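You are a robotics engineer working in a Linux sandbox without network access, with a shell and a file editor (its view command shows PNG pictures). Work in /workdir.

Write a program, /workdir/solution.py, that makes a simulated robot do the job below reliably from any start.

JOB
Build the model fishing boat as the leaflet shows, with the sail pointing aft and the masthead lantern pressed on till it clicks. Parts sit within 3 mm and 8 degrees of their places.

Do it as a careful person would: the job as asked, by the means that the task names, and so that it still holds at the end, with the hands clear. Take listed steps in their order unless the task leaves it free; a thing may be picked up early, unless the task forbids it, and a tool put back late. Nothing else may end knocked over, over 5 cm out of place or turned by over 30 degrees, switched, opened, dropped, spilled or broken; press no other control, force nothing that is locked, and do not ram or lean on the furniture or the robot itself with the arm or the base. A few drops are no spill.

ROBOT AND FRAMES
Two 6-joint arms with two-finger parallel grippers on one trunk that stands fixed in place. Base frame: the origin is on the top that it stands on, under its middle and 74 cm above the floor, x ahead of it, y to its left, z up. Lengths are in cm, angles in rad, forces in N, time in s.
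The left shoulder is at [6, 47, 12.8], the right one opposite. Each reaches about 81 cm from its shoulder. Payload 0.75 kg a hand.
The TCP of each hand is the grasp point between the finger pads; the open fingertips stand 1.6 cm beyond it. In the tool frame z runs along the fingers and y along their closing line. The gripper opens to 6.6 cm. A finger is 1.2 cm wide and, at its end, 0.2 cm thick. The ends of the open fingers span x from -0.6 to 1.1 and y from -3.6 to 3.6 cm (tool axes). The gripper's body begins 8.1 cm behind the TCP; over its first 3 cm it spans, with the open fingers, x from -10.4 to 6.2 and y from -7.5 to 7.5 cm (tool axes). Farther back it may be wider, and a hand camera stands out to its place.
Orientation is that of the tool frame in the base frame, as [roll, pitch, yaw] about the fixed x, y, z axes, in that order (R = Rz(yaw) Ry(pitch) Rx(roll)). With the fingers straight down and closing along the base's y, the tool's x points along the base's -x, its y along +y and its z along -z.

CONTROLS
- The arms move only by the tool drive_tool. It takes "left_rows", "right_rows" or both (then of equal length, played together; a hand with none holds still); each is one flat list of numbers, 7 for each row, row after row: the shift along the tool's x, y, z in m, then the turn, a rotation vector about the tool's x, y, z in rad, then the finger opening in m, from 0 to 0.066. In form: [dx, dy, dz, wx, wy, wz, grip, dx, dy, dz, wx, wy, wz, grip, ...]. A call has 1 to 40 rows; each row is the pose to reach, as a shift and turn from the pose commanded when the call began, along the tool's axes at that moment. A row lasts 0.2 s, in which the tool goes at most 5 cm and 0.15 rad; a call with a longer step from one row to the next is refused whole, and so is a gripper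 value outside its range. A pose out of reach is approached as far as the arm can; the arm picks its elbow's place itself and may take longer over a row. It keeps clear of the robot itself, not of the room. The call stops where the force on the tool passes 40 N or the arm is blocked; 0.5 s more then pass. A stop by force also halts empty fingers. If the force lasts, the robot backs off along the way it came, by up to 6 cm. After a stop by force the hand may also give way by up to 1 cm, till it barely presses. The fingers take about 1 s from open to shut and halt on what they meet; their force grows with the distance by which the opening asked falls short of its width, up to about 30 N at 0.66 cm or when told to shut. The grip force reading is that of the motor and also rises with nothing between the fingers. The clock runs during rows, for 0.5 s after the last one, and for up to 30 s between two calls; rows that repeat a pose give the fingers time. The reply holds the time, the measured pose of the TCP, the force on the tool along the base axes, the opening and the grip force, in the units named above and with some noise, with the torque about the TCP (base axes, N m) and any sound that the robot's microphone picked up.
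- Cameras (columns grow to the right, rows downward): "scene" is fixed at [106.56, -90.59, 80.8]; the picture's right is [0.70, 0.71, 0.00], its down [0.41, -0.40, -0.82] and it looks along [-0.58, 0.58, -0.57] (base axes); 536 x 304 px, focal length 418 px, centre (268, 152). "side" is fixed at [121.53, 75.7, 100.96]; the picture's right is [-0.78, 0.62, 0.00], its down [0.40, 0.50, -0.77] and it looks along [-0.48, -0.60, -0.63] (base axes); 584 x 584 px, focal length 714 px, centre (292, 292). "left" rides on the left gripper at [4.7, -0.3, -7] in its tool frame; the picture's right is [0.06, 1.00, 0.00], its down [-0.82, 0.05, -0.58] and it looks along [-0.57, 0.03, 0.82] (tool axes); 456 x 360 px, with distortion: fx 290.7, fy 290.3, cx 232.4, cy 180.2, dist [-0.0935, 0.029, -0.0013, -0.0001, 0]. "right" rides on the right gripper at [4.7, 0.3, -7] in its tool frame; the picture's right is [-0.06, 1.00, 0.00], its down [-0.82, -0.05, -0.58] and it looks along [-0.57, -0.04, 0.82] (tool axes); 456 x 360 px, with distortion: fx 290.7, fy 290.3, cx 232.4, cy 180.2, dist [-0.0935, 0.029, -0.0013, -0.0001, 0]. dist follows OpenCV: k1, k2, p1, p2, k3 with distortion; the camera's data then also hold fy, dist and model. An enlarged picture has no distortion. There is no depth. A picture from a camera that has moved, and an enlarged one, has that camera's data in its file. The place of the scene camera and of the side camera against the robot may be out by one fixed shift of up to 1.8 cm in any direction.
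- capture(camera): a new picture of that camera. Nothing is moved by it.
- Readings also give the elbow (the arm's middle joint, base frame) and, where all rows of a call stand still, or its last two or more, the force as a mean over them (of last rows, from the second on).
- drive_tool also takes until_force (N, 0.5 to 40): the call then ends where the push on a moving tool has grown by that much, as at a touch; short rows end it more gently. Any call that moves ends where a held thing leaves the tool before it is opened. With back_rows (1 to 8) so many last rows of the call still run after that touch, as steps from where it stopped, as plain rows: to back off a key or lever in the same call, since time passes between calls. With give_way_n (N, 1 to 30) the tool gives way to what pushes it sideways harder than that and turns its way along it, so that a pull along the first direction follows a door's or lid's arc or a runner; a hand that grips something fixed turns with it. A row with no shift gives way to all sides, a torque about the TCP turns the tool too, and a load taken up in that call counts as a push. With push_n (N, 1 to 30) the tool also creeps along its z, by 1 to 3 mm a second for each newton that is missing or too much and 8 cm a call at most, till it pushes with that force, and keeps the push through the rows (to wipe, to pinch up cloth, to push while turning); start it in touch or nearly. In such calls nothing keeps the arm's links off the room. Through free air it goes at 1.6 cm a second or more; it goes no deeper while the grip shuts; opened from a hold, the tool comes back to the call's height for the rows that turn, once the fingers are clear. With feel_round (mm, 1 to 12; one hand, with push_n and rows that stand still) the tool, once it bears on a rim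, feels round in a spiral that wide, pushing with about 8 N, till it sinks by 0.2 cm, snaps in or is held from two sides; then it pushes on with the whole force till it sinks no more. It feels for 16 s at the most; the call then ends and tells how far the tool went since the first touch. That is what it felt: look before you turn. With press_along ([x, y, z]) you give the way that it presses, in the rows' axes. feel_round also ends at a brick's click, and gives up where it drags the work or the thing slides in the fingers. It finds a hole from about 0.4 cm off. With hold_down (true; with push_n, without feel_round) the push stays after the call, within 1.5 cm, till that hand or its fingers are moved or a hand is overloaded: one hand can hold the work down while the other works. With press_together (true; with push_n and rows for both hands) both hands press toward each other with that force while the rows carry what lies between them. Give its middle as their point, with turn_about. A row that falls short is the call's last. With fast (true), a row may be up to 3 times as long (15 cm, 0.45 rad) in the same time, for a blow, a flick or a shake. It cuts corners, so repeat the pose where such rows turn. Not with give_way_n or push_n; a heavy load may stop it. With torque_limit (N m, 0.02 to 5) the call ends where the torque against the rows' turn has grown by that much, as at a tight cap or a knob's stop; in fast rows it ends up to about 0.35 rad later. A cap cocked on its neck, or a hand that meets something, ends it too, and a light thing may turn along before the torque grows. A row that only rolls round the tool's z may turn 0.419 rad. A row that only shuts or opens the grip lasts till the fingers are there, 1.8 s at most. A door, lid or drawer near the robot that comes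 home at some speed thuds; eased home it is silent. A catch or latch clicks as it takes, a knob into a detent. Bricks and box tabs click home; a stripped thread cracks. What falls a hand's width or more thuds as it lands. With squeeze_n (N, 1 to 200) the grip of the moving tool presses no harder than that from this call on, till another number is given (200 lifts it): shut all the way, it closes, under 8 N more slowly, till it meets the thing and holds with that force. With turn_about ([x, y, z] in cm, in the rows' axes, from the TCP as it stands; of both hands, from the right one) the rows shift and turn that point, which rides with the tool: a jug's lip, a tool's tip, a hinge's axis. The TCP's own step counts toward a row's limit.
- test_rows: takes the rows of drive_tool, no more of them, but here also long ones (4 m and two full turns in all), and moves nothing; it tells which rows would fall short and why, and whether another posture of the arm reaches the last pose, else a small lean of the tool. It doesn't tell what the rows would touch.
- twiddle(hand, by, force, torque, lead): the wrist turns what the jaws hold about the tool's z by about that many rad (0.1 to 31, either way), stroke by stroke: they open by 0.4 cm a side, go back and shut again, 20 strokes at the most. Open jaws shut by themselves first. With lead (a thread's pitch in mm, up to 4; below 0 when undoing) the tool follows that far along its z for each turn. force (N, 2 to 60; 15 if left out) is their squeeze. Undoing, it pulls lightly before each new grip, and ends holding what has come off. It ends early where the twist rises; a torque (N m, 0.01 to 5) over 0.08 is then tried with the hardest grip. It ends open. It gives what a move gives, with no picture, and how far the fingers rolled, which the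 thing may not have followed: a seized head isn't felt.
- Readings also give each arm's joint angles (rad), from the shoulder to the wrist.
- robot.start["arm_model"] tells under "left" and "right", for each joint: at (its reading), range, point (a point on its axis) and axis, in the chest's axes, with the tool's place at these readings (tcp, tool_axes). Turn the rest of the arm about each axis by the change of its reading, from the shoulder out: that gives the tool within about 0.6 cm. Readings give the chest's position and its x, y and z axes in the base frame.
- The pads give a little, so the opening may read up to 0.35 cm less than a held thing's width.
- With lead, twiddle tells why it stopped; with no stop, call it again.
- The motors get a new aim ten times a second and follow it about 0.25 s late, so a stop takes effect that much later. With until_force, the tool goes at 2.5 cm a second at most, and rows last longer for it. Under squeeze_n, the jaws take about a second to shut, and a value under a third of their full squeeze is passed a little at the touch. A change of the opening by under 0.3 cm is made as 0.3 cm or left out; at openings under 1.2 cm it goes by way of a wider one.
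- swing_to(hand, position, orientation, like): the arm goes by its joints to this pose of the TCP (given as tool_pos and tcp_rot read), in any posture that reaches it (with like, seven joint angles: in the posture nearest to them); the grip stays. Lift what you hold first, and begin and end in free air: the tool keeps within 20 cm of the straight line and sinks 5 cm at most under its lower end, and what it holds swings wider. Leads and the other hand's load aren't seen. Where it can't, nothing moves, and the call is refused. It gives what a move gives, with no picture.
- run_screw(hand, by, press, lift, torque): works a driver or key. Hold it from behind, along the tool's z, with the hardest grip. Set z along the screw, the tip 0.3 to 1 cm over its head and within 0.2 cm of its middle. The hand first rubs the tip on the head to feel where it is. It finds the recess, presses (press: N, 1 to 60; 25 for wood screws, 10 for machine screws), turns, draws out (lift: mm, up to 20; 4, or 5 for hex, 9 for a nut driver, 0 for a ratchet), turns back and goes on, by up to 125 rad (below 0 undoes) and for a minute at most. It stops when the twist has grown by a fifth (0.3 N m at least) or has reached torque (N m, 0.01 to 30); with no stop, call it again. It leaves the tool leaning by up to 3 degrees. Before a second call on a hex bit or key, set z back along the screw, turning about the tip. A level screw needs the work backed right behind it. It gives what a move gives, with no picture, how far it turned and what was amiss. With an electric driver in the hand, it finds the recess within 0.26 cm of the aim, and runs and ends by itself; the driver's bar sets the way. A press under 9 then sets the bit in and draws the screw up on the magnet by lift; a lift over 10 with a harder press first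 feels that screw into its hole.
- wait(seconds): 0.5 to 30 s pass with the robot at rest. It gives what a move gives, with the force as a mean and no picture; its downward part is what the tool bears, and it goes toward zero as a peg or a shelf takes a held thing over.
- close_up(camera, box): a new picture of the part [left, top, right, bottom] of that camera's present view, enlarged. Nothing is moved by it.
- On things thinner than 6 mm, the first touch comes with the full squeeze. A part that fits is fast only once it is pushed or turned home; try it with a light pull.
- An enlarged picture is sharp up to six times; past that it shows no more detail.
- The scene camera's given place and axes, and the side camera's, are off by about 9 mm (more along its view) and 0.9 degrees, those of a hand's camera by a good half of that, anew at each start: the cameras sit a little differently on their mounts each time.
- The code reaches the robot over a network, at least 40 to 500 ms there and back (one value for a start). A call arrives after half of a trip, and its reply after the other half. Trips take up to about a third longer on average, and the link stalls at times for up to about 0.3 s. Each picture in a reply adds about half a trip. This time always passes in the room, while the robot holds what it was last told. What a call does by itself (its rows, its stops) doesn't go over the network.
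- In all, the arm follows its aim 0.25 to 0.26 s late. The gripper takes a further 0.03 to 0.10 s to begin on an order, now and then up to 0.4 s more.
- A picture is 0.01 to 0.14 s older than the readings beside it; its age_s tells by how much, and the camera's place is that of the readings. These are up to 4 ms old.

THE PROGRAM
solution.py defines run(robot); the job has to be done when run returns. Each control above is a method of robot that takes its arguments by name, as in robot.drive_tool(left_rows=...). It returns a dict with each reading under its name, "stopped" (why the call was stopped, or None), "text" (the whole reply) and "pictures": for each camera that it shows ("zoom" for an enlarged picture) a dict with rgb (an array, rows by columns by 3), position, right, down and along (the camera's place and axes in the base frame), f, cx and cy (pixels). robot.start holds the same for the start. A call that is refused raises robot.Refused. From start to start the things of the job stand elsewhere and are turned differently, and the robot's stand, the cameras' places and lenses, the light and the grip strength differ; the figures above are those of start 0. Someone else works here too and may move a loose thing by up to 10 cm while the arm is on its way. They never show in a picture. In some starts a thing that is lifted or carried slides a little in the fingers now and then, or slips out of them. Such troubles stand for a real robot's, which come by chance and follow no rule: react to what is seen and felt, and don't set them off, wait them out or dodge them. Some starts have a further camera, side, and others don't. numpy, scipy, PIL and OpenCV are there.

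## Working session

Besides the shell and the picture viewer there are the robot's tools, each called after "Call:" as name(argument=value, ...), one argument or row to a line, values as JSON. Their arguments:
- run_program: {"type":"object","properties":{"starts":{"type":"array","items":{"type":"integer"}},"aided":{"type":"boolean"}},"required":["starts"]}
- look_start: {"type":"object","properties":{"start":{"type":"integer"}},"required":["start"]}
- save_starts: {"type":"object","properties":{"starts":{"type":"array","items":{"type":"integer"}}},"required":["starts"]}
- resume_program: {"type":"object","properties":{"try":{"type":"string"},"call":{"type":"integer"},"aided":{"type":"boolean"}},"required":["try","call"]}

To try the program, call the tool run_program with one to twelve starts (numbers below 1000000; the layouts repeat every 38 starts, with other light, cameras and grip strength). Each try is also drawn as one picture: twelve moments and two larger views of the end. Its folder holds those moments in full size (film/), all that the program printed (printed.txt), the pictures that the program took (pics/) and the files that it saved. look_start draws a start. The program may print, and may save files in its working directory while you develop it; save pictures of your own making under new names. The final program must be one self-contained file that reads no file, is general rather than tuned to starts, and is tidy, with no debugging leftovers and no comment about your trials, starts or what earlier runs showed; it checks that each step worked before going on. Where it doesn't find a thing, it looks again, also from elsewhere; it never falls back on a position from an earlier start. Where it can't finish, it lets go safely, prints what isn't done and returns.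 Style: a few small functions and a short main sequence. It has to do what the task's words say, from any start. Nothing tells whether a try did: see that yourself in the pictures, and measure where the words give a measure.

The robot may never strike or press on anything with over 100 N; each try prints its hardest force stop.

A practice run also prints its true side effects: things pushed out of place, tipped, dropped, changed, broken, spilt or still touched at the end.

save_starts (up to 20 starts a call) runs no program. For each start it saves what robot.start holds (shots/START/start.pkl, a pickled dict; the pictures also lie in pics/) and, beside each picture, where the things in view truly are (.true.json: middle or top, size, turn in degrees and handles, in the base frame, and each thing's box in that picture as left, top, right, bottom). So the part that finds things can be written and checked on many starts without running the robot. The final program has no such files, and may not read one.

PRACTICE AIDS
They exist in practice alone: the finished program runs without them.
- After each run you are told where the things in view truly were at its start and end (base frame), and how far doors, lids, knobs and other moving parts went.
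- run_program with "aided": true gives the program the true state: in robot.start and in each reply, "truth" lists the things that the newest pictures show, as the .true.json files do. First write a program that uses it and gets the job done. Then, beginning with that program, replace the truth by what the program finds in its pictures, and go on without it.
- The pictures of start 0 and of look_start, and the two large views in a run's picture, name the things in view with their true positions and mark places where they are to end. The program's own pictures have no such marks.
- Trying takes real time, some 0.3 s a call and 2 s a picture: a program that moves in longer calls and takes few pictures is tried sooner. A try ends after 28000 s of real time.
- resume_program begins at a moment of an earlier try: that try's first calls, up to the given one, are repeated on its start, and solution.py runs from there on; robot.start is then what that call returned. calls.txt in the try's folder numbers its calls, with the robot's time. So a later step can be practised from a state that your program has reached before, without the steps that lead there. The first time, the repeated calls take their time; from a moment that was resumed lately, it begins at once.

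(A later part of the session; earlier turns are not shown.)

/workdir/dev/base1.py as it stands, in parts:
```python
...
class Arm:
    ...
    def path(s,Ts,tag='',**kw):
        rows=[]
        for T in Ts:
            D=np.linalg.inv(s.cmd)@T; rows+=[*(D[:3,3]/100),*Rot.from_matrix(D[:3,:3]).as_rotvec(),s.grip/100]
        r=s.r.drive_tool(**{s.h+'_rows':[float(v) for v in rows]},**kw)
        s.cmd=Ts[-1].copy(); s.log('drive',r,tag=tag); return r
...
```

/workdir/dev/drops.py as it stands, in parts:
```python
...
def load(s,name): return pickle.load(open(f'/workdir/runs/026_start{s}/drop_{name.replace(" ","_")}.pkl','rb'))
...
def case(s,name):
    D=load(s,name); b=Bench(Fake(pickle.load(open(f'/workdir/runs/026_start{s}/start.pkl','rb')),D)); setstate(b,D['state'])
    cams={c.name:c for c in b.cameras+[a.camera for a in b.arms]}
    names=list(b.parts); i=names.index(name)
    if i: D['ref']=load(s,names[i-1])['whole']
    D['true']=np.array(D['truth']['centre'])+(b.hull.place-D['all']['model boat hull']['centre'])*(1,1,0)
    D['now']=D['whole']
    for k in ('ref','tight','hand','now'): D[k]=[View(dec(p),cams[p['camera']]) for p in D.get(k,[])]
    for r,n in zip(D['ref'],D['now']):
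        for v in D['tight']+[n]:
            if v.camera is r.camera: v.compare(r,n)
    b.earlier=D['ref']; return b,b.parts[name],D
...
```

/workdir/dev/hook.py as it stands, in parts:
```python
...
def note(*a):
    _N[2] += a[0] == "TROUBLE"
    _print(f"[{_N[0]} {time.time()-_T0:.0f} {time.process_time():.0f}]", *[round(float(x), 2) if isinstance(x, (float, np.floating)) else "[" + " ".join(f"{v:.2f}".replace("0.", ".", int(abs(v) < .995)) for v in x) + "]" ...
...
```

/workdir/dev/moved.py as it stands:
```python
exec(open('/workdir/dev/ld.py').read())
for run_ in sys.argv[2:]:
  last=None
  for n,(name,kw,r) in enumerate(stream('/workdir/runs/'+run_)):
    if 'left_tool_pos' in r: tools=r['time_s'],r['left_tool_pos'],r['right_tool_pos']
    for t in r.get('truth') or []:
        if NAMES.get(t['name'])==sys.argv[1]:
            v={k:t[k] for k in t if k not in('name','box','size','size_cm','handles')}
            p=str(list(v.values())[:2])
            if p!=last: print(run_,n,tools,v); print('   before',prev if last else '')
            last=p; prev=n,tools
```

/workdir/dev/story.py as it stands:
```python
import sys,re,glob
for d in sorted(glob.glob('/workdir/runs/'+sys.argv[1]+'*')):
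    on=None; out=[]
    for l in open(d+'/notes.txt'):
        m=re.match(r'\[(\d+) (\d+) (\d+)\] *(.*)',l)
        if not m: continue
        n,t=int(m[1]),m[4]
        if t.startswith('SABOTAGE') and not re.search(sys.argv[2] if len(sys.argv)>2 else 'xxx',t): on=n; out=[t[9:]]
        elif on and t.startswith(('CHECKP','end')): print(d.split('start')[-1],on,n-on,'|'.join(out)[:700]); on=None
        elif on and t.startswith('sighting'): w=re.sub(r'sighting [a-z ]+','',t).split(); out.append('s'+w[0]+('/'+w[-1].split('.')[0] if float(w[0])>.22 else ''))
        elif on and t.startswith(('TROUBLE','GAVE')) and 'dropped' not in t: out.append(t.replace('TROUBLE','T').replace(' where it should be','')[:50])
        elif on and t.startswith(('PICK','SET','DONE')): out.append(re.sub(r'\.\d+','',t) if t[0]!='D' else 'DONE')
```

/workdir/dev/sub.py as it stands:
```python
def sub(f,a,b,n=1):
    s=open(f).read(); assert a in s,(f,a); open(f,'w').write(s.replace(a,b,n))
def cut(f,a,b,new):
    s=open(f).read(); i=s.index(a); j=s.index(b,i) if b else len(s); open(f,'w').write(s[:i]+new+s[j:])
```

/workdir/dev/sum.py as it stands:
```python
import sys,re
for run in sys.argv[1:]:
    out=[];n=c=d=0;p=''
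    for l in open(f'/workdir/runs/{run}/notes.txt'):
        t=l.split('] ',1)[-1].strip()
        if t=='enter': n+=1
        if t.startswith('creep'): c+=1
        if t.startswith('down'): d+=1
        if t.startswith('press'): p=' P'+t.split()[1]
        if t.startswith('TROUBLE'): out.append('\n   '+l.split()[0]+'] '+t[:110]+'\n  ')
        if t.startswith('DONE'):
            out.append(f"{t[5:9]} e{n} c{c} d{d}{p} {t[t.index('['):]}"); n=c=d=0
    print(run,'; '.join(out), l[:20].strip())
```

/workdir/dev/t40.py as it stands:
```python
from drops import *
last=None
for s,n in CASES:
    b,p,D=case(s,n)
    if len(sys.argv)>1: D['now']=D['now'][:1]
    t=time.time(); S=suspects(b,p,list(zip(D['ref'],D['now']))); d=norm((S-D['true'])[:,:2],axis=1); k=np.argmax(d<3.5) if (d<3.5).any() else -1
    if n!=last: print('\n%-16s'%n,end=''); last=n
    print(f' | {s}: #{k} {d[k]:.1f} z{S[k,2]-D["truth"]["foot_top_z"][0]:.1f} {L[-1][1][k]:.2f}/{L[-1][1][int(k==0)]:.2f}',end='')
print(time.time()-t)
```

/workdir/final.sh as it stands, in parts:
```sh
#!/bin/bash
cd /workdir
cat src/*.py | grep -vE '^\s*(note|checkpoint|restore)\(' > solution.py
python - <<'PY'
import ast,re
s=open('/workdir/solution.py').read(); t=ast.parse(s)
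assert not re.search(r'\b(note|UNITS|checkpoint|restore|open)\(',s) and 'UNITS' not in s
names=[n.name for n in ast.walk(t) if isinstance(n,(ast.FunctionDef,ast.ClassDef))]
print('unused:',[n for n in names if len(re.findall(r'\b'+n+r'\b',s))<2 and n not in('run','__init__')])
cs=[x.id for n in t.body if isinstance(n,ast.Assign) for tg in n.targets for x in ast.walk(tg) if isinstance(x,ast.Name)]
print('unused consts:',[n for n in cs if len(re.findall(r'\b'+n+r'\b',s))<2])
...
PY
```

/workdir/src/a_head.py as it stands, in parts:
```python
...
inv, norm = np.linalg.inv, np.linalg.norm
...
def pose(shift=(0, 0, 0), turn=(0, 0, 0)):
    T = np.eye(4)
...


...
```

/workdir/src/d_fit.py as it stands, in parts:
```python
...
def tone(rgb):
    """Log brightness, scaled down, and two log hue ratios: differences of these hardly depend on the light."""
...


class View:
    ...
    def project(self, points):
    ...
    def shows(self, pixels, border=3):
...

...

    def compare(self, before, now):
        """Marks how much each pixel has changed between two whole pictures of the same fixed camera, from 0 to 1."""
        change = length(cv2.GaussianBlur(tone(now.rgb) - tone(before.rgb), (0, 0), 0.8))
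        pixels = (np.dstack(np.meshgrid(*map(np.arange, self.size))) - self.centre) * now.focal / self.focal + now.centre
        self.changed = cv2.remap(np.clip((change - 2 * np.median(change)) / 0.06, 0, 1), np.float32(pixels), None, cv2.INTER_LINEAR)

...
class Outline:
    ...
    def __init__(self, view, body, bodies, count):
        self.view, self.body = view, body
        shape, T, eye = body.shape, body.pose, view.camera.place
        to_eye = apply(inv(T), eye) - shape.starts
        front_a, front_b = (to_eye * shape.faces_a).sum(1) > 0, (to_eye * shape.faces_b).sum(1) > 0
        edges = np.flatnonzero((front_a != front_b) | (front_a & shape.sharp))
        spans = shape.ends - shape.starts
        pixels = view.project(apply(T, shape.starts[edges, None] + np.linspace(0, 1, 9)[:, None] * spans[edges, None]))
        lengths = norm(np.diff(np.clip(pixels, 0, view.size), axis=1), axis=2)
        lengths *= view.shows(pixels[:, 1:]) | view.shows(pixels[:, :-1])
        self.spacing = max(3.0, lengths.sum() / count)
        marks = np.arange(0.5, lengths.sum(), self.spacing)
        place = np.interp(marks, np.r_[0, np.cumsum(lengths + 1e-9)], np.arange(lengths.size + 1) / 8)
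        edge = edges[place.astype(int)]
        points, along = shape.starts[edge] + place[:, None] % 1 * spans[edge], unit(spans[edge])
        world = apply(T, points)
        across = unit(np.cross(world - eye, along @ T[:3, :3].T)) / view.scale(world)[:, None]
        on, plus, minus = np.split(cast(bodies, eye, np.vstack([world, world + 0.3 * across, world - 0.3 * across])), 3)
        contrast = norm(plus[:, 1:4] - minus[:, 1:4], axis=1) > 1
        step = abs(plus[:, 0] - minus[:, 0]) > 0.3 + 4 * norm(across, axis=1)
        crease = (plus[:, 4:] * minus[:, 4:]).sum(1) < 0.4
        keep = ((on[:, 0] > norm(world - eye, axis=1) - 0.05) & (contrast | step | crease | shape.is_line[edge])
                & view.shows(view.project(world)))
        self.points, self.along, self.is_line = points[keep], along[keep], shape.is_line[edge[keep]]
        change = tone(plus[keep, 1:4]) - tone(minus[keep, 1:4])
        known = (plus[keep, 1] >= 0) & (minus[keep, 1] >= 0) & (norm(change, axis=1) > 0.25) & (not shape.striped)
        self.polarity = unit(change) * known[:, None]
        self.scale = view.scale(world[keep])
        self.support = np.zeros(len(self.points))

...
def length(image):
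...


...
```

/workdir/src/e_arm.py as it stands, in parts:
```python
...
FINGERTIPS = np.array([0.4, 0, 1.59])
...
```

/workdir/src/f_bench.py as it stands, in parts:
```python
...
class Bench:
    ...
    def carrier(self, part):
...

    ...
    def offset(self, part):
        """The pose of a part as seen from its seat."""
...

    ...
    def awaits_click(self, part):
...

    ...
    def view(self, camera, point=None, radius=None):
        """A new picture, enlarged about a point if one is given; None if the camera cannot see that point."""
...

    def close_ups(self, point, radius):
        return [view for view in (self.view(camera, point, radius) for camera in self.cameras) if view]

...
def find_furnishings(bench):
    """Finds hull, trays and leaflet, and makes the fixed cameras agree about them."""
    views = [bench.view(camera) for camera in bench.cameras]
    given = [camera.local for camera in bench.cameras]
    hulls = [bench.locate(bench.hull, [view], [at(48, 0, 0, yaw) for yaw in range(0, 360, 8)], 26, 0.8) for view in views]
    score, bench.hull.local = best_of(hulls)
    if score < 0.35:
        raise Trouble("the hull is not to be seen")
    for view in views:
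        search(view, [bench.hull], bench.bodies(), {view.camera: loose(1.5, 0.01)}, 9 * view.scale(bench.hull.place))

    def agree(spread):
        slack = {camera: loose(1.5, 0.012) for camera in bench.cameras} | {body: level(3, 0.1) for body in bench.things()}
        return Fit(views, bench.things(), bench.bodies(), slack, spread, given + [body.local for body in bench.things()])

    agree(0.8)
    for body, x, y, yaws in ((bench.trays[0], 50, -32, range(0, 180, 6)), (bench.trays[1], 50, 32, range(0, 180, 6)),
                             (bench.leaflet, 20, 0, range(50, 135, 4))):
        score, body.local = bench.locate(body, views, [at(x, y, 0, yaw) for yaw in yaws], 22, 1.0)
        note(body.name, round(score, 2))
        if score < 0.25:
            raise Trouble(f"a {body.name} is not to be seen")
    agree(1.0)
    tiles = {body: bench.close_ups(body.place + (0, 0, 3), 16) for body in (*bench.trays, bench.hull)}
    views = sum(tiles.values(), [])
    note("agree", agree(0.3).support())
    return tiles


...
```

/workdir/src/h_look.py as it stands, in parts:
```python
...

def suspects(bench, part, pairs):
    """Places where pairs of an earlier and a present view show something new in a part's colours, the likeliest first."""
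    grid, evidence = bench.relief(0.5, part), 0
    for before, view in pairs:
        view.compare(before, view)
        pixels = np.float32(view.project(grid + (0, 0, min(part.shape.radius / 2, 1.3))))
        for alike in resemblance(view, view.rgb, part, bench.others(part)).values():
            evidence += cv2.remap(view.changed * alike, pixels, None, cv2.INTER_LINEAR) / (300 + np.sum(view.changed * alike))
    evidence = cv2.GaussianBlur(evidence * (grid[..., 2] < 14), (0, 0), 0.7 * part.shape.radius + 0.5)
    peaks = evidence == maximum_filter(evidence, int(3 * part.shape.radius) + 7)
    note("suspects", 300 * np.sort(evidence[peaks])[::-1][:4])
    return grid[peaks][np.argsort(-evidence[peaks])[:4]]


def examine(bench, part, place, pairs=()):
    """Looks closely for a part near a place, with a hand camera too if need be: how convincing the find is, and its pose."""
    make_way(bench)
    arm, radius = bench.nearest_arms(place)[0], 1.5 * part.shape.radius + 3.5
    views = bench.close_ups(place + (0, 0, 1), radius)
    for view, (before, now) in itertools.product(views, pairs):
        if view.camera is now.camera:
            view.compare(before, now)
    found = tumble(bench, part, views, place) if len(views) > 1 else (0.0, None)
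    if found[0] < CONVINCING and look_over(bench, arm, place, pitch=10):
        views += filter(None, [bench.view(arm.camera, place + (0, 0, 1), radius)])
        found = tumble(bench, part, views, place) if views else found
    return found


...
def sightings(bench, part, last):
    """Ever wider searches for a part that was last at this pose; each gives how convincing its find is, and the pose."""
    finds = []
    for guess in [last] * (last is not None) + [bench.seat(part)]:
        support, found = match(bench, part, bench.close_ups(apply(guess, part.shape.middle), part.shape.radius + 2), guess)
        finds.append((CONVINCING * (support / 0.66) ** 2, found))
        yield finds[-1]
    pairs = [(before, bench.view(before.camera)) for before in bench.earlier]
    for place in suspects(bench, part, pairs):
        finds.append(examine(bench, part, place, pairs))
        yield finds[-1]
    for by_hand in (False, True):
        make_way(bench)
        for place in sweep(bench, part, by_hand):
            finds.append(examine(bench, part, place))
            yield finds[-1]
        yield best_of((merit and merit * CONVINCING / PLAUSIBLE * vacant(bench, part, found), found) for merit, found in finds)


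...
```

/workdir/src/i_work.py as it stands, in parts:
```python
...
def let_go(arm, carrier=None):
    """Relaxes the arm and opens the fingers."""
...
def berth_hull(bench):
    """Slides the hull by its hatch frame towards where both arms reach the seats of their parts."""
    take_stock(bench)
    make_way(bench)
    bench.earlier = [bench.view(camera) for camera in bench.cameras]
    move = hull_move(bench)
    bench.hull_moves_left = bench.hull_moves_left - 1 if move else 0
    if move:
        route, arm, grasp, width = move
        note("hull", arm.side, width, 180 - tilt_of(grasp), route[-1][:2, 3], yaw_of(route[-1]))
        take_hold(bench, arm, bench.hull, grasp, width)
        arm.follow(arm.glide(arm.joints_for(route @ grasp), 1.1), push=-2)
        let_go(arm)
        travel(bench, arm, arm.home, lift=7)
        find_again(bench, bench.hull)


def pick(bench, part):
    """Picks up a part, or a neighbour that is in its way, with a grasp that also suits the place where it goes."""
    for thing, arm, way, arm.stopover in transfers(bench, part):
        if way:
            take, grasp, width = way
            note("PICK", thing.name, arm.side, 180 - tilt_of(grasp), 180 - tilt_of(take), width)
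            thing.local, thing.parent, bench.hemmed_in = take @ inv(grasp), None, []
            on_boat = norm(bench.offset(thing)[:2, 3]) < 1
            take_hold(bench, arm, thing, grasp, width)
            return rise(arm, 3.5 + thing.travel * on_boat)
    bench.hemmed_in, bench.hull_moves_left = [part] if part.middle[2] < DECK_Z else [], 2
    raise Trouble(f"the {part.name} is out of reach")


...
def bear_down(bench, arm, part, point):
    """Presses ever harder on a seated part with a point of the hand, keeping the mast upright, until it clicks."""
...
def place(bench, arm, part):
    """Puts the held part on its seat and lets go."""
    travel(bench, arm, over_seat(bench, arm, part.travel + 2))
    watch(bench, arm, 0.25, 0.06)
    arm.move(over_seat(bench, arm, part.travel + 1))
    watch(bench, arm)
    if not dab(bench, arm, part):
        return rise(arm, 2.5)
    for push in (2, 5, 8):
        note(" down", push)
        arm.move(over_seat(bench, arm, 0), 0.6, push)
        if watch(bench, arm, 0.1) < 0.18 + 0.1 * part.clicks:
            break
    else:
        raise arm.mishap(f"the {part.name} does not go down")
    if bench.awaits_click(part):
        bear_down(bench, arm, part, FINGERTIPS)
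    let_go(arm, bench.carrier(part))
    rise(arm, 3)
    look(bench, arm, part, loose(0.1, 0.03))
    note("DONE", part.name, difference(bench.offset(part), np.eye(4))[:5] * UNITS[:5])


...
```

Call:
run_program(
  starts=[108,91,116,237,148,95],
  aided=true,
)

```text
start 108: the program ran to its end; ended at 1257 s after 774 calls; force stops 0; side effects: none; picture: runs/028_start108/film.png
truly, at the start (base frame, cm): model boat hull middle [48.9, -12.7, 6.2], turned -13.0 degrees; cabin block middle [45.2, -37.2, 1.7], turned 90.0 degrees; wheelhouse block middle [45.2, -28.2, 1.9], turned 90.0 degrees; wheelhouse roof middle [53.7, -37.2, 1.7], turned 90.0 degrees; boat funnel middle [53.2, -28.2, 3.1], turned 90.0 degrees; red side lantern middle [61.7, -39.2, 1.4], turned 90.0 degrees; green side lantern middle [61.7, -33.7, 1.4], turned 90.0 degrees; model lifebuoy middle [61.7, -27.7, 1.0], turned 90.0 degrees; foremast middle [43.5, 21.0, 6.5], turned 90.0 degrees; mizzen sail middle [43.5, 29.5, 6.0], turned 90.0 degrees; hatch cover middle [52.0, 21.5, 1.4], turned 90.0 degrees; model capstan middle [52.0, 31.0, 1.8], turned 90.0 degrees; lookout barrel middle [60.5, 21.5, 1.2], turned 90.0 degrees; masthead lantern middle [60.5, 31.0, 1.6], turned 90.0 degrees; boat leaflet middle [18.2, -10.1, 13.3], turned 91.0 degrees; teal parts tray middle [52.0, 26.0, 1.2], turned 90.0 degrees
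truly, at the end (base frame, cm): model boat hull middle [35.9, 0.7, 6.2], turned 85.0 degrees; cabin block middle [35.5, -3.7, 7.4], turned 85.0 degrees; wheelhouse block middle [35.5, -3.8, 10.0], turned 85.0 degrees; wheelhouse roof middle [35.5, -3.8, 12.6], turned 84.0 degrees; boat funnel middle [35.0, -9.1, 8.8], turned 158.0 degrees; red side lantern middle [34.0, -1.5, 13.5], turned -8.0 degrees; green side lantern middle [37.4, -1.9, 13.5], turned 112.0 degrees; model lifebuoy middle [35.3, -5.3, 13.1], turned 156.0 degrees; foremast middle [36.4, 8.1, 12.2], turned 77.0 degrees; mizzen sail middle [34.6, -15.1, 11.7], turned 85.0 degrees; hatch cover middle [36.0, 3.1, 7.2], turned -95.0 degrees; model capstan middle [36.8, 12.2, 7.5], turned 30.0 degrees; lookout barrel middle [36.4, 8.1, 14.9], turned 60.0 degrees; masthead lantern middle [36.4, 8.1, 18.4], turned 51.0 degrees; teal parts tray middle [53.2, -33.2, 0.6], turned 90.0 degrees; teal parts tray middle [52.0, 26.0, 1.2], turned 90.0 degrees

start 91: the program ran to its end; ended at 1507 s after 824 calls; force stops 0; side effects: none; picture: runs/028_start91/film.png
truly, at the start (base frame, cm): model boat hull middle [47.6, -12.5, 6.2], turned -22.0 degrees; cabin block middle [44.6, -40.0, 1.7], turned 87.0 degrees; wheelhouse block middle [45.1, -31.0, 1.9], turned 87.0 degrees; wheelhouse roof middle [53.0, -40.5, 1.7], turned 87.0 degrees; boat funnel middle [53.1, -31.5, 3.1], turned 87.0 degrees; red side lantern middle [60.9, -43.0, 1.4], turned 87.0 degrees; green side lantern middle [61.2, -37.5, 1.4], turned 87.0 degrees; model lifebuoy middle [61.6, -31.5, 1.0], turned 87.0 degrees; foremast middle [45.0, 22.9, 6.5], turned 97.0 degrees; mizzen sail middle [44.0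, 31.3, 6.0], turned 97.0 degrees; hatch cover middle [53.4, 24.4, 1.4], turned 97.0 degrees; model capstan middle [52.3, 33.8, 1.8], turned 97.0 degrees; lookout barrel middle [61.8, 25.4, 1.2], turned 97.0 degrees; masthead lantern middle [60.7, 34.8, 1.6], turned 97.0 degrees; boat leaflet middle [18.1, -6.1, 13.3], turned 93.0 degrees; teal parts tray middle [52.8, -36.5, 0.6], turned 87.0 degrees
truly, at the end (base frame, cm): model boat hull middle [34.3, 6.7, 6.2], turned 94.0 degrees; cabin block middle [34.6, 2.2, 7.4], turned 94.0 degrees; wheelhouse block middle [34.6, 2.2, 10.0], turned 94.0 degrees; wheelhouse roof middle [34.6, 2.2, 12.6], turned 94.0 degrees; boat funnel middle [34.9, -3.1, 8.8], turned 156.0 degrees; red side lantern middle [32.8, 4.2, 13.5], turned 136.0 degrees; green side lantern middle [36.1, 4.4, 13.5], turned 110.0 degrees; model lifebuoy middle [34.6, 0.7, 13.1], turned 122.0 degrees; foremast middle [33.9, 14.1, 12.2], turned 81.0 degrees; mizzen sail middle [35.3, -9.1, 11.7], turned 94.0 degrees; hatch cover middle [34.2, 9.2, 7.2], turned 93.0 degrees; model capstan middle [33.7, 18.2, 7.5], turned 40.0 degrees; lookout barrel middle [33.9, 14.1, 14.9], turned -46.0 degrees; masthead lantern middle [33.9, 14.1, 18.4], turned 68.0 degrees; teal parts tray middle [52.8, -36.5, 0.6], turned 87.0 degrees; teal parts tray middle [52.8, 28.9, 1.2], turned 97.0 degrees

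start 116: the program ran to its end; ended at 1233 s after 742 calls; force stops 0; side effects: none; picture: runs/028_start116/film.png
truly, at the start (base frame, cm): model boat hull middle [49.4, -7.8, 6.2], turned -7.0 degrees; cabin block middle [44.5, -36.7, 1.7], turned 86.0 degrees; wheelhouse block middle [45.2, -27.7, 1.9], turned 86.0 degrees; wheelhouse roof middle [53.0, -37.3, 1.7], turned 86.0 degrees; boat funnel middle [53.2, -28.3, 3.1], turned 86.0 degrees; red side lantern middle [60.8, -39.9, 1.4], turned 86.0 degrees; green side lantern middle [61.2, -34.4, 1.4], turned 86.0 degrees; model lifebuoy middle [61.7, -28.4, 1.0], turned 86.0 degrees; foremast middle [43.6, 21.8, 6.5], turned 90.0 degrees; mizzen sail middle [43.6, 30.3, 6.0], turned 90.0 degrees; hatch cover middle [52.1, 22.2, 1.4], turned 90.0 degrees; model capstan middle [52.1, 31.7, 1.8], turned 90.0 degrees; lookout barrel middle [60.6, 22.2, 1.2], turned 90.0 degrees; masthead lantern middle [60.6, 31.7, 1.6], turned 90.0 degrees
truly, at the end (base frame, cm): model boat hull middle [41.2, 0.7, 6.2], turned 69.0 degrees; cabin block middle [39.6, -3.4, 7.4], turned 69.0 degrees; wheelhouse block middle [39.6, -3.5, 10.0], turned 69.0 degrees; wheelhouse roof middle [39.5, -3.5, 12.6], turned 70.0 degrees; boat funnel middle [37.6, -8.5, 8.8], turned -99.0 degrees; red side lantern middle [38.7, -0.9, 13.5], turned 132.0 degrees; green side lantern middle [41.9, -2.1, 13.5], turned 98.0 degrees; model lifebuoy middle [39.0, -4.9, 13.1], turned 121.0 degrees; foremast middle [43.8, 7.6, 12.2], turned 82.0 degrees; mizzen sail middle [35.5, -14.1, 11.7], turned 69.0 degrees; hatch cover middle [42.1, 3.0, 7.2], turned 69.0 degrees; model capstan middle [45.3, 11.5, 7.5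], turned 46.0 degrees; lookout barrel middle [43.8, 7.6, 14.9], turned 71.0 degrees; masthead lantern middle [43.8, 7.6, 18.4], turned 46.0 degrees; teal parts tray middle [52.8, -33.3, 0.6], turned 86.0 degrees; teal parts tray middle [52.1, 26.8, 1.2], turned 90.0 degrees

start 237: the program ran to its end; ended at 1171 s after 741 calls; force stops 0; side effects: none; picture: runs/028_start237/film.png
truly, at the start (base frame, cm): model boat hull middle [49.1, -12.1, 6.2], turned 17.0 degrees; cabin block middle [47.5, -41.0, 1.7], turned 89.0 degrees; wheelhouse block middle [47.7, -32.0, 1.9], turned 89.0 degrees; wheelhouse roof middle [56.0, -41.2, 1.7], turned 89.0 degrees; boat funnel middle [55.7, -32.2, 3.1], turned 89.0 degrees; red side lantern middle [63.9, -43.4, 1.4], turned 89.0 degrees; green side lantern middle [64.1, -37.9, 1.4], turned 89.0 degrees; model lifebuoy middle [64.2, -31.9, 1.0], turned 89.0 degrees; foremast middle [46.3, 22.7, 6.5], turned 89.0 degrees; mizzen sail middle [46.5, 31.3, 6.0], turned 89.0 degrees; hatch cover middle [54.8, 23.1, 1.4], turned 89.0 degrees; model capstan middle [55.0, 32.6, 1.8], turned 89.0 degrees; lookout barrel middle [63.3, 23.0, 1.2], turned 89.0 degrees; masthead lantern middle [63.5, 32.5, 1.6], turned 89.0 degrees; boat leaflet middle [19.7, -10.0, 13.3], turned 86.0 degrees; teal parts tray middle [54.9, 27.6, 1.2], turned 89.0 degrees
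truly, at the end (base frame, cm): model boat hull middle [39.8, 0.8, 6.2], turned 71.0 degrees; cabin block middle [38.3, -3.4, 7.4], turned -109.0 degrees; wheelhouse block middle [38.3, -3.4, 10.0], turned 71.0 degrees; wheelhouse roof middle [38.3, -3.4, 12.6], turned 71.0 degrees; boat funnel middle [36.5, -8.5, 8.8], turned 146.0 degrees; red side lantern middle [37.4, -0.9, 13.5], turned 121.0 degrees; green side lantern middle [40.6, -1.9, 13.5], turned 159.0 degrees; model lifebuoy middle [37.9, -4.8, 13.1], turned 127.0 degrees; foremast middle [42.2, 7.8, 12.2], turned 58.0 degrees; mizzen sail middle [34.6, -14.2, 11.7], turned 71.0 degrees; hatch cover middle [40.5, 3.1, 7.2], turned 71.0 degrees; model capstan middle [43.5, 11.7, 7.5], turned 44.0 degrees; lookout barrel middle [42.2, 7.8, 14.9], turned 65.0 degrees; masthead lantern middle [42.2, 7.8, 18.4], turned 76.0 degrees; teal parts tray middle [55.6, -37.2, 0.6], turned 89.0 degrees; teal parts tray middle [54.9, 27.6, 1.2], turned 89.0 degrees

start 148: the program ran to its end; ended at 1015 s after 667 calls; force stops 0; side effects: none; picture: runs/028_start148/film.png
truly, at the start (base frame, cm): model boat hull middle [53.6, -3.4, 6.2], turned 22.0 degrees; cabin block middle [44.4, -31.4, 1.7], turned 91.0 degrees; wheelhouse block middle [44.3, -22.4, 1.9], turned 91.0 degrees; wheelhouse roof middle [52.9, -31.3, 1.7], turned 91.0 degrees; boat funnel middle [52.3, -22.3, 3.1], turned 91.0 degrees; red side lantern middle [61.0, -33.1, 1.4], turned 91.0 degrees; green side lantern middle [60.9, -27.6, 1.4], turned 91.0 degrees; model lifebuoy middle [60.8, -21.6, 1.0], turned 91.0 degrees; foremast middle [46.9, 34.6, 6.5], turned 86.0 degrees; mizzen sail middle [47.5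, 43.1, 6.0], turned 86.0 degrees; hatch cover middle [55.4, 34.5, 1.4], turned 86.0 degrees; model capstan middle [56.1, 44.0, 1.8], turned 86.0 degrees; lookout barrel middle [63.9, 33.9, 1.2], turned 86.0 degrees; masthead lantern middle [64.6, 43.3, 1.6], turned 86.0 degrees
truly, at the end (base frame, cm): model boat hull middle [41.0, 4.5, 6.2], turned 70.0 degrees; cabin block middle [39.5, 0.3, 7.4], turned 70.0 degrees; wheelhouse block middle [39.5, 0.3, 10.0], turned -110.0 degrees; wheelhouse roof middle [39.5, 0.3, 12.6], turned 71.0 degrees; boat funnel middle [37.6, -4.8, 8.8], turned 140.0 degrees; red side lantern middle [38.5, 2.8, 13.5], turned 137.0 degrees; green side lantern middle [41.7, 1.7, 13.5], turned 88.0 degrees; model lifebuoy middle [39.0, -1.1, 13.1], turned 134.0 degrees; foremast middle [43.5, 11.5, 12.2], turned 51.0 degrees; mizzen sail middle [35.6, -10.4, 11.7], turned 70.0 degrees; hatch cover middle [41.8, 6.8, 7.2], turned 70.0 degrees; model capstan middle [44.9, 15.4, 7.5], turned 32.0 degrees; lookout barrel middle [43.5, 11.5, 14.9], turned 49.0 degrees; masthead lantern middle [43.5, 11.5, 18.4], turned 19.0 degrees; teal parts tray middle [55.7, 39.0, 1.2], turned 86.0 degrees; teal parts tray middle [52.4, -27.3, 0.6], turned 91.0 degrees

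start 95: the program ran to its end; ended at 920 s after 681 calls; force stops 0; side effects: none; picture: runs/028_start95/film.png
truly, at the start (base frame, cm): model boat hull middle [54.0, -9.6, 6.2], turned -2.0 degrees; cabin block middle [44.6, -41.9, 1.7], turned 92.0 degrees; wheelhouse block middle [44.3, -32.9, 1.9], turned 92.0 degrees; wheelhouse roof middle [53.1, -41.6, 1.7], turned 92.0 degrees; boat funnel middle [52.3, -32.6, 3.1], turned 92.0 degrees; red side lantern middle [61.2, -43.3, 1.4], turned 92.0 degrees; green side lantern middle [61.0, -37.8, 1.4], turned 92.0 degrees; model lifebuoy middle [60.8, -31.8, 1.0], turned 92.0 degrees; foremast middle [45.2, 22.6, 6.5], turned 90.0 degrees; mizzen sail middle [45.2, 31.2, 6.0], turned 90.0 degrees; hatch cover middle [53.7, 23.1, 1.4], turned 90.0 degrees; model capstan middle [53.7, 32.6, 1.8], turned 90.0 degrees; lookout barrel middle [62.2, 23.1, 1.2], turned 90.0 degrees; masthead lantern middle [62.2, 32.6, 1.6], turned 90.0 degrees; boat leaflet middle [23.3, -16.6, 13.3], turned 82.0 degrees; teal parts tray middle [52.5, -37.6, 0.6], turned 92.0 degrees
truly, at the end (base frame, cm): model boat hull middle [44.3, 0.5, 6.2], turned 73.0 degrees; cabin block middle [43.0, -3.8, 7.4], turned 73.0 degrees; wheelhouse block middle [43.0, -3.8, 10.0], turned 73.0 degrees; wheelhouse roof middle [43.0, -3.8, 12.6], turned 73.0 degrees; boat funnel middle [41.3, -9.0, 8.8], turned 142.0 degrees; red side lantern middle [41.9, -1.3, 13.5], turned 141.0 degrees; green side lantern middle [45.2, -2.3, 13.5], turned 102.0 degrees; model lifebuoy middle [42.6, -5.2, 13.1], turned 128.0 degrees; foremast middle [46.5, 7.5, 12.2], turned 74.0 degrees; mizzen sail middle [39.6, -14.7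, 11.7], turned 73.0 degrees; hatch cover middle [45.1, 2.8, 7.2], turned 73.0 degrees; model capstan middle [47.7, 11.5, 7.5], turned 46.0 degrees; lookout barrel middle [46.5, 7.5, 14.9], turned 63.0 degrees; masthead lantern middle [46.5, 7.5, 18.4], turned 59.0 degrees; teal parts tray middle [52.5, -37.6, 0.6], turned 92.0 degrees; teal parts tray middle [53.9, 27.7, 1.2], turned 89.0 degrees
```

```bash
cd /workdir; cp -r src old/src_028; python dev/story.py 028 | cut -c1-330; grep -H "TROUBLE\|built\|Not done\|Giving\|WATCH\|Error" runs/028*/notes.txt | grep -v dropped | cut -c10-130; grep -c "click" runs/028*/notes.txt; for s in 108 91 116 237 148 95; do python dev/sum.py 028_start$s | tr -d '\n' | sed -E 's/ +\[[0-9]+\] TROUBLE[a-z ]*//g; s/ \[[^]]*\]//g; s/ c[0-9]+//g; s/ e1 d1//g' | cut -c1-200; echo; done
```

```text
108 102 60 cabin [44.00 -34.16 4.88]|s0.03|s0.07|s0.4/0|PICK cabin right 12 12 5|DONE
108 243 111 red lantern [58.36 -33.20 6.03]|s0.05|s0.07|s0.07|s0.06|s0.07|s0.03|s0.23/90|PICK red lantern right 60 30 1|DONE
108 541 82 hatch cover [49.64 20.00 7.86]|s0.06|s0.12|s0.04|s0.03|s0.03|s0.29/2|PICK hatch cover left 20 18 4|DONE
116 182 61 roof [52.13 -35.48 6.88]|s0.01|s0.05|s0.37/0|PICK roof right 12 11 5|DONE
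116 369 62 funnel [50.00 -23.54 5.20]|s0.0|s0.04|s0.34/90|PICK funnel right 47 43 2|DONE
116 623 119 masthead lantern [58.88 27.65 6.78]|s0.01|s0.02|s0.03|s0.03|s0.07|s0.07|s0.36/0|PICK masthead lantern left 20 20 1|DONE
148 110 61 wheelhouse [45.35 -20.21 5.03]|s0.02|s0.03|s0.4/0|PICK wheelhouse right 20 20 4|DONE
148 401 81 sail [47.97 45.61 6.72]|s0.0|s0.03|s0.16|s0.4/90|PICK sail left 45 45 1|T the hull is not seen|DONE
237 99 61 cabin [49.27 -36.11 5.32]|s0.01|s0.03|s0.46/0|PICK cabin right 12 12 5|DONE
237 275 66 green lantern [63.03 -28.62 7.00]|s0.0|s0.05|s0.35/4|PICK green lantern right 28 32 1|DONE
237 536 76 foremast [46.11 21.53 7.95]|s0.01|s0.01|s0.13|s0.0|s0.34/0|PICK foremast left 12 11 1|DONE
91 135 65 wheelhouse [45.36 -23.64 6.45]|s0.01|s0.02|s0.41/89|PICK wheelhouse right 41 48 4|DONE
91 324 113 lifebuoy [55.62 -18.28 8.64]|s0.05|s0.08|s0.07|s0.07|s0.22|s0.1|s0.23/0|PICK lifebuoy right 12 11 3|DONE
91 624 67 barrel [54.23 20.55 10.33]|s0.0|s0.06|s0.06|s0.51/27|PICK barrel left 12 16 2|DONE
95 171 61 roof [51.86 -40.15 13.80]|s0.02|s0.05|s0.4/0|PICK roof right 20 19 5|DONE
95 500 62 capstan [51.85 26.33 6.72]|s0.01|s0.04|s0.34/0|PICK capstan left 12 11 2|DONE
start108/notes.txt:[392 857 169] TROUBLE the lifebuoy is not seen where it should be
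start108/notes.txt:[774 1790 304] The boat is built.
start116/notes.txt:[742 1728 227] The boat is built.
start148/notes.txt:[181 375 52] TROUBLE the held thing left the tool
start148/notes.txt:[447 960 171] TROUBLE the hull is not seen where it should be
start148/notes.txt:[667 1476 211] The boat is built.
start237/notes.txt:[688 1704 174] TROUBLE the masthead lantern is not seen where it should be
start237/notes.txt:[741 1896 181] The boat is built.
start91/notes.txt:[695 1708 219] TROUBLE the masthead lantern is not seen where it should be
start91/notes.txt:[824 2157 318] The boat is built.
start95/notes.txt:[681 1465 146] The boat is built.
runs/028_start108/notes.txt:0
runs/028_start116/notes.txt:0
runs/028_start148/notes.txt:0
runs/028_start237/notes.txt:0
runs/028_start91/notes.txt:0
runs/028_start95/notes.txt:0
028_start108; cabi; whee; roof;; red ; gree;; life; funn; sail e2 d1;; hatc e2 d1; caps; fore; barr; mast P16.0 end

028_start91 cabi;; whee; roof; red  e3 d1; gree;; life; funn; sail; hatc; caps; fore;; barr;; mast P24.0 end

028_start116 cabi e2 d1; whee;; roof; red ; gree e2 d1; life e2 d1;; funn; sail e2 d1; hatc; caps; fore; barr;; mast P14.0 end

028_start237; cabi; whee; roof; red ;; gree; life; funn; sail e2 d1; hatc e2 d1; caps;; fore e2 d1; barr;; pres P20.0 end

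028_start148 cabi;; whee;; roof; red ; gree e2 d1; life; funn;;; sail; hatc; caps; fore; barr; mast P24.0 end

028_start95 cabi; whee;; roof; red ; gree e3 d1; life; funn; sail e6 d1; hatc e2 d1;; caps; fore; barr; mast P16.0 end
```

View /workdir/runs/028_start91/film.png

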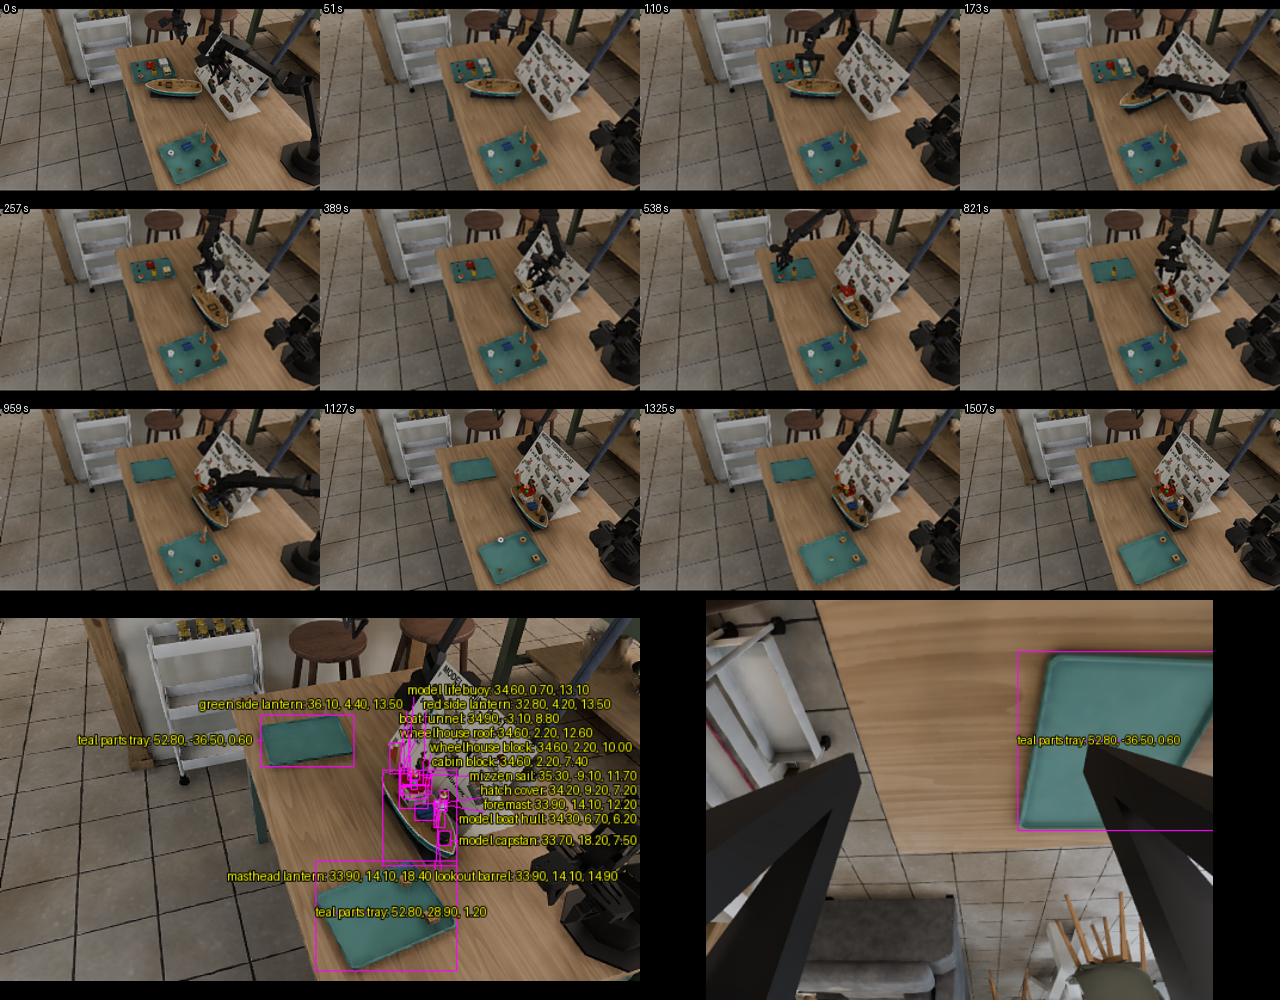

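```bash
cd /workdir && f(){ grep -B$3 -A$4 "^\[$2 .*TROUBLE" runs/028_start$1/notes.txt | grep -v "seek\|tumble\|stock\|plan .* 14$" | sed -E 's/^\[([0-9]+) [0-9]+ [0-9]+\] */\1 /' | cut -c1-150; echo; }; f 108 392 3 6; f 148 447 3 6;  f 237 688 8 14; f 91 695 2 0; python dev/moved.py hull 028_start148 | tail -8 | grep -v before | cut -c1-150
```

```text
388 plan right 4.57
388 PICK lifebuoy right 12.0 12.03 3.0
392 look lifebuoy 0.12 0.0 0.63 hand [-.03 .01 -.02 -.10 -.02 .02] thing [-.05 .13 .00 .00 .01 -.02]
392 TROUBLE the lifebuoy is not seen where it should be
402 hull found 0.73 [33.95 1.05] 85.11
404 sighting lifebuoy 0.03 [59.64 -27.07 .55] 1.97
406 sighting lifebuoy 0.09 [33.26 -4.76 12.59] 1.65
408 suspects [.20 .11 .11 .11]
410 sighting lifebuoy 0.25 [55.27 -32.88 .51] 0.39

445 creep [-.01 .06 .07 .47 .11 .23]
446 grip 1.07 1.2 33.1
447 look sail 0.69 0.26 0.58 hand [.01 -.03 -.03 .14 .06 .15] thing [-.04 -.05 .00 -.29 .14 -.21]
447 TROUBLE the hull is not seen where it should be
455 hull found 0.78 [41.69 4.63] 70.07
458 refit 0.71 [-.03 .01 -.01 -.26 .66 .03]
463 look sail 0.76 0.79 0.79 hand [.00 -.08 .10 -.27 .02 .10] thing [-.02 -.05 .01 .36 -.47 .42]
463 offset [-.08 .28 3.70 .24 -.72 -.40]
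467 look sail 0.75 0.79 0.78 hand [-.02 -.02 -.02 -.14 .01 -.06] thing [-.01 -.00 .01 .02 -.09 -.13]
467 offset [.02 .08 2.53 .24 -.11 .11]

674 press 6.0 [-.01 -.04 -.09] [0.4, -1.7, 11.5]
675 press 8.0 [.03 -.02 -.10] [-3.6, 1.6, 10.7]
676 press 10.0 [.06 -.15 -.07] [-5.2, 5.2, 9.2]
677 press 12.0 [.06 -.12 -.07] [-1.2, 0.9, 15.2]
678 press 14.0 [.03 -.07 .01] [-4.8, 6.3, 13.4]
679 press 16.0 [.09 -.08 .15] [2.8, -3.2, 21.9]
680 press 18.0 [.10 -.08 .34] [-4.3, 4.9, 17.0]
688 look masthead lantern 0.33 0.84 0.76 hand [-.00 -.02 -.05 -.05 .05 .03] thing [-.12 -.08 -.10 -1.35 .20 -.06]
688 TROUBLE the masthead lantern is not seen where it should be
697 hull found 0.77 [40.10 1.80] 71.26
699 sighting masthead lantern 0.06 [42.46 8.88 16.20] 1.4
701 sighting masthead lantern 0.28 [42.48 8.86 17.44] 0.62
705 inspect [.83 .80 .75 .66 .76 .83 .77 .67 .79 .80 .77 .78 .71] [.03 .04 .03 -.03 -.03 -.02 .04 .00 -.01 -.00 -.01 -.05 .11]
715 look masthead lantern 0.77 0.83 0.79 hand [-.03 -.01 .04 -.06 -.10 .04] thing [-.00 .00 .01 .29 -.21 .01]
717 creep [-.01 -.03 -.21 -.17 -.17 .22]
718 creep [-.04 -.02 -.06 -.09 -.09 .24]
719 press 0.0 [.01 -.04 -.11] [-0.7, 1.3, 1.1]
720 press 2.0 [.09 -.09 -.07] [-6.8, 6.4, 1.5]
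721 press 4.0 [.06 -.07 -.06] [1.4, -2.5, 9.3]
722 press 6.0 [-.02 -.12 -.02] [-6.5, 5.7, 6.5]
723 press 8.0 [.14 .04 -.02] [1.8, -2.4, 12.8]
724 press 10.0 [.07 -.09 .05] [0.7, -0.6, 15.6]

691 PICK masthead lantern left 12.0 11.97 1.6
695 look masthead lantern 0.08 0.0 0.56 hand [.00 -.05 -.02 .07 .05 .03] thing [-.64 .00 .00 -.00 -.00 .05]
695 TROUBLE the masthead lantern is not seen where it should be

028_start148 47 (130.1, [47.78, 2.5, 8.71], [31.69, -52.63, 26.75]) {'centre': [46.9, 0.2, 6.2], 'yaw': 46.0, 'tilt': 0, 'foot_top_z': [0.0, 12.3]}
028_start148 48 (138.7, [43.99, 4.58, 8.54], [31.69, -52.63, 26.75]) {'centre': [43.8, 2.3, 6.2], 'yaw': 56.0, 'tilt': 0, 'foot_top_z': [0.0, 12.3]}
028_start148 49 (146.1, [40.31, 6.85, 8.36], [31.69, -52.63, 26.75]) {'centre': [41.0, 4.6, 6.2], 'yaw': 70.0, 'tilt': 0, 'foot_top_z': [0.0, 12.3]}
028_start148 88 (207.5, [31.43, 52.71, 26.78], [39.33, 0.37, 9.5]) {'centre': [41.0, 4.5, 6.2], 'yaw': 70.0, 'tilt': 0, 'foot_top_z': [0.0, 12.3]}
```

```bash
cd /workdir && sed -n '/PICK sail/,/DONE sail/p' runs/028_start95/notes.txt | grep -v "creep\|enter" | sed -E 's/^\[([0-9]+) [0-9]+ [0-9]+\] */\1 /' | cut -c1-130 | grep -v look; python -c "
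import cv2,glob,numpy as np
a=cv2.imread(glob.glob('runs/028_start237/fit_0688*')[0]); b=cv2.imread(glob.glob('runs/028_start148/fit_0447*')[0]); w=min(a.shape[1],b.shape[1]); cv2.imwrite('tmp/a.png',cv2.resize(np.vstack([a[:,:w],b[:,:w]]),None,fx=.8,fy=.8,interpolation=cv2.INTER_AREA))"
```

```text
376 PICK sail left 47.0 45.65 1.2
386 grip 1.08 1.2 32.1
393 offset [-.08 .17 3.50 -.90 -.10 -.52]
397 offset [-.06 -.13 2.64 .23 .29 -.16]
398 gap [-.10 .06 -.56 .38 -.63 -.19]
402 offset [.11 -.21 1.82 .38 -.56 .18]
407 offset [.28 .05 1.82 .88 -1.11 .20]
412 offset [.20 .10 1.82 1.32 -1.27 .30]
417 offset [.12 .22 1.81 2.13 -1.80 -.24]
422 offset [.22 .26 1.82 2.73 -2.59 .09]
428 offset [.17 -.17 3.46 -.17 -.16 -.06]
432 offset [.09 -.07 2.98 -.12 -.20 -.02]
433 gap [.00 .02 -.38 .15 -.04 -.16]
437 offset [.00 .02 1.12 -.24 .11 -.03]
437 down 2
441 offset [.02 -.02 .01 -.73 .26 -.21]
447 DONE sail [.05 -.05 .02 -.26 -2.18]
```

View /workdir/tmp/a.png

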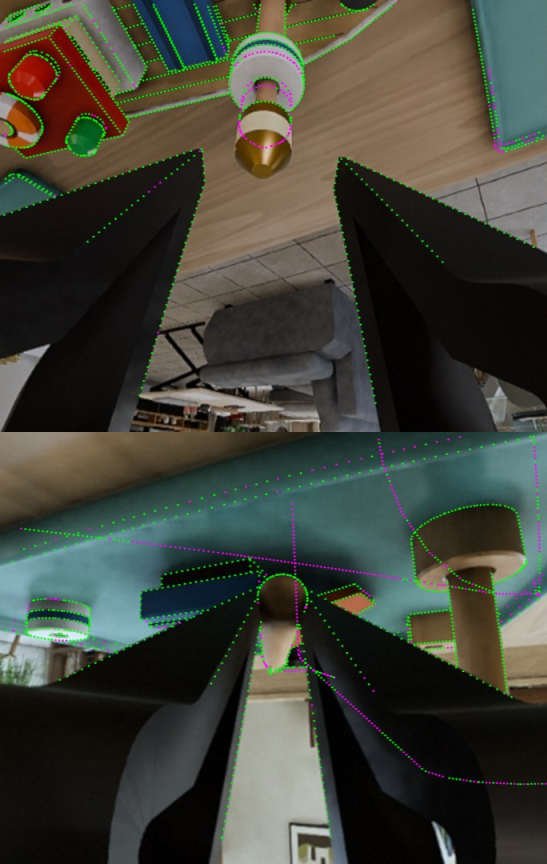

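```bash
cd /workdir && cat > tmp/e.py <<'EOF'
import sys; sys.path.insert(0,'dev')
from sub import *
A,B,C,D,E,F,G,H,I=['src/'+n+'.py' for n in 'a_head b_shape c_models d_fit e_arm f_bench g_plan h_look i_work'.split()]
sub(D,"                & view.shows(view.project(world)))","                & view.shows(view.project(world)) & ((world - eye) @ view.camera.pose[:3, 2] > 0.5))")
cut(D,"    def compare(","        pixels = (np.dstack",'''    def compare(self, earlier, now):
        """Marks, from 0 to 1, how new each pixel is in a whole picture of the same fixed camera, against earlier ones."""
        change = np.min([length(cv2.GaussianBlur(tone(now.rgb) - tone(before.rgb), (0, 0), 0.8))
                         for before in earlier if before.camera is now.camera], 0)
''')
sub(H,'''def suspects(bench, part, pairs):
    """Places where pairs of an earlier and a present view show something new in a part's colours, the likeliest first."""''',
'''def suspects(bench, part, overviews):
    """Places where whole views of the table show something new in a part's colours, the likeliest first."""''')
sub(H,"    for before, view in pairs:\n        view.compare(before, view)","    for view in overviews:\n        view.compare(bench.earlier, view)")
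sub(H,"def examine(bench, part, place, pairs=()):","def examine(bench, part, place, overviews=()):")
sub(H,"""    for view, (before, now) in itertools.product(views, pairs):
        if view.camera is now.camera:
            view.compare(before, now)""","""    for view, overview in itertools.product(views, overviews):
        if view.camera is overview.camera:
            view.compare(bench.earlier, overview)""")
sub(H,"""    pairs = [(before, bench.view(before.camera)) for before in bench.earlier]
    for place in suspects(bench, part, pairs):
        finds.append(examine(bench, part, place, pairs))""","""    overviews = bench.overviews()
    for place in suspects(bench, part, overviews):
        finds.append(examine(bench, part, place, overviews))""")
sub(F,"    def close_ups(self, point, radius):",'''    def overviews(self):
        return [self.view(camera) for camera in self.cameras]

    def close_ups(self, point, radius):''')
sub(F,"views = [bench.view(camera) for camera in bench.cameras]","views = bench.overviews()")
sub(I,"bench.earlier = [bench.view(camera) for camera in bench.cameras]","bench.earlier = bench.overviews()")
sub(I,"            on_boat = norm(","            bench.earlier[len(bench.cameras):] = bench.overviews()\n            on_boat = norm(")
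sub(I,"""    if bench.awaits_click(part):
        bear_down(bench, arm, part, FINGERTIPS)
    let_go(arm, bench.carrier(part))
""","""    offset = bench.offset(part)
    if bench.awaits_click(part):
        bear_down(bench, arm, part, FINGERTIPS)
    let_go(arm, bench.carrier(part))
    part.local = part.seat @ offset
""")
sub('dev/drops.py','v.compare(r,n)','v.compare([r],n)')
EOF
python tmp/e.py; ./final.sh; timeout 300 python dev/t40.py 2>&1 | tail -4 | cut -c1-200; cat > dev/sab_noside.py <<'EOF'
_run2 = run
def run(robot):
    robot.start["pictures"].pop("side", None); _run2(robot)
print = lambda *a: note(*a) if "Trouble" not in a[0] else None
EOF
python - <<'EOF'
import pickle,numpy as np
for s in range(0,38):
    p=pickle.load(open(f'/workdir/shots/{s}/start.pkl','rb'))['pictures']['scene']
    print(s,np.round(p['position']).astype(int).tolist(),p['rgb'].shape[1],round(p['f']),end=' | ')
EOF
```

```text
unused: []
unused consts: []
1832 lines; longest 146 over 130: 27
  File "/workdir/src/h_look.py", line 83, in suspects
    view.compare(bench.earlier, view)
    ^^^^^^^^^^^^
AttributeError: 'tuple' object has no attribute 'compare'
0 [107, -91, 81] 536 418 | 1 [107, 43, 94] 536 337 | 2 [65, 47, 87] 536 297 | 3 [107, 79, 94] 536 418 | 4 [106, 38, 78] 536 407 | 5 [107, -51, 63] 536 349 | 6 [101, -58, 62] 536 341 | 7 [126, 25, 82] 536 418 | 8 [102, -89, 82] 536 418 | 9 [117, 48, 74] 536 372 | 10 [115, -71, 99] 536 418 | 11 [94, 44, 80] 536 333 | 12 [70, 56, 80] 536 296 | 13 [98, -97, 76] 536 418 | 14 [109, -55, 62] 536 355 | 15 [109, -92, 73] 536 418 | 16 [95, 41, 82] 536 353 | 17 [110, -76, 83] 536 418 | 18 [117, 38, 80] 536 391 | 19 [102, 43, 78] 536 352 | 20 [109, -93, 70] 536 418 | 21 [100, -92, 82] 536 418 | 22 [102, 73, 108] 536 418 | 23 [111, -79, 87] 536 415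 | 24 [108, 70, 90] 536 376 | 25 [92, -100, 74] 536 418 | 26 [105, 67, 106] 536 391 | 27 [103, -63, 67] 536 340 | 28 [103, 39, 78] 536 360 | 29 [113, 21, 95] 536 396 | 30 [95, -93, 80] 536 418 | 31 [98, 45, 77] 536 340 | 32 [101, -99, 71] 536 418 | 33 [100, 88, 84] 536 418 | 34 [112, 82, 75] 536 375 | 35 [116, -82, 76] 536 418 | 36 [119, -44, 75] 536 388 | 37 [91, -59, 68] 536 323 | 
```

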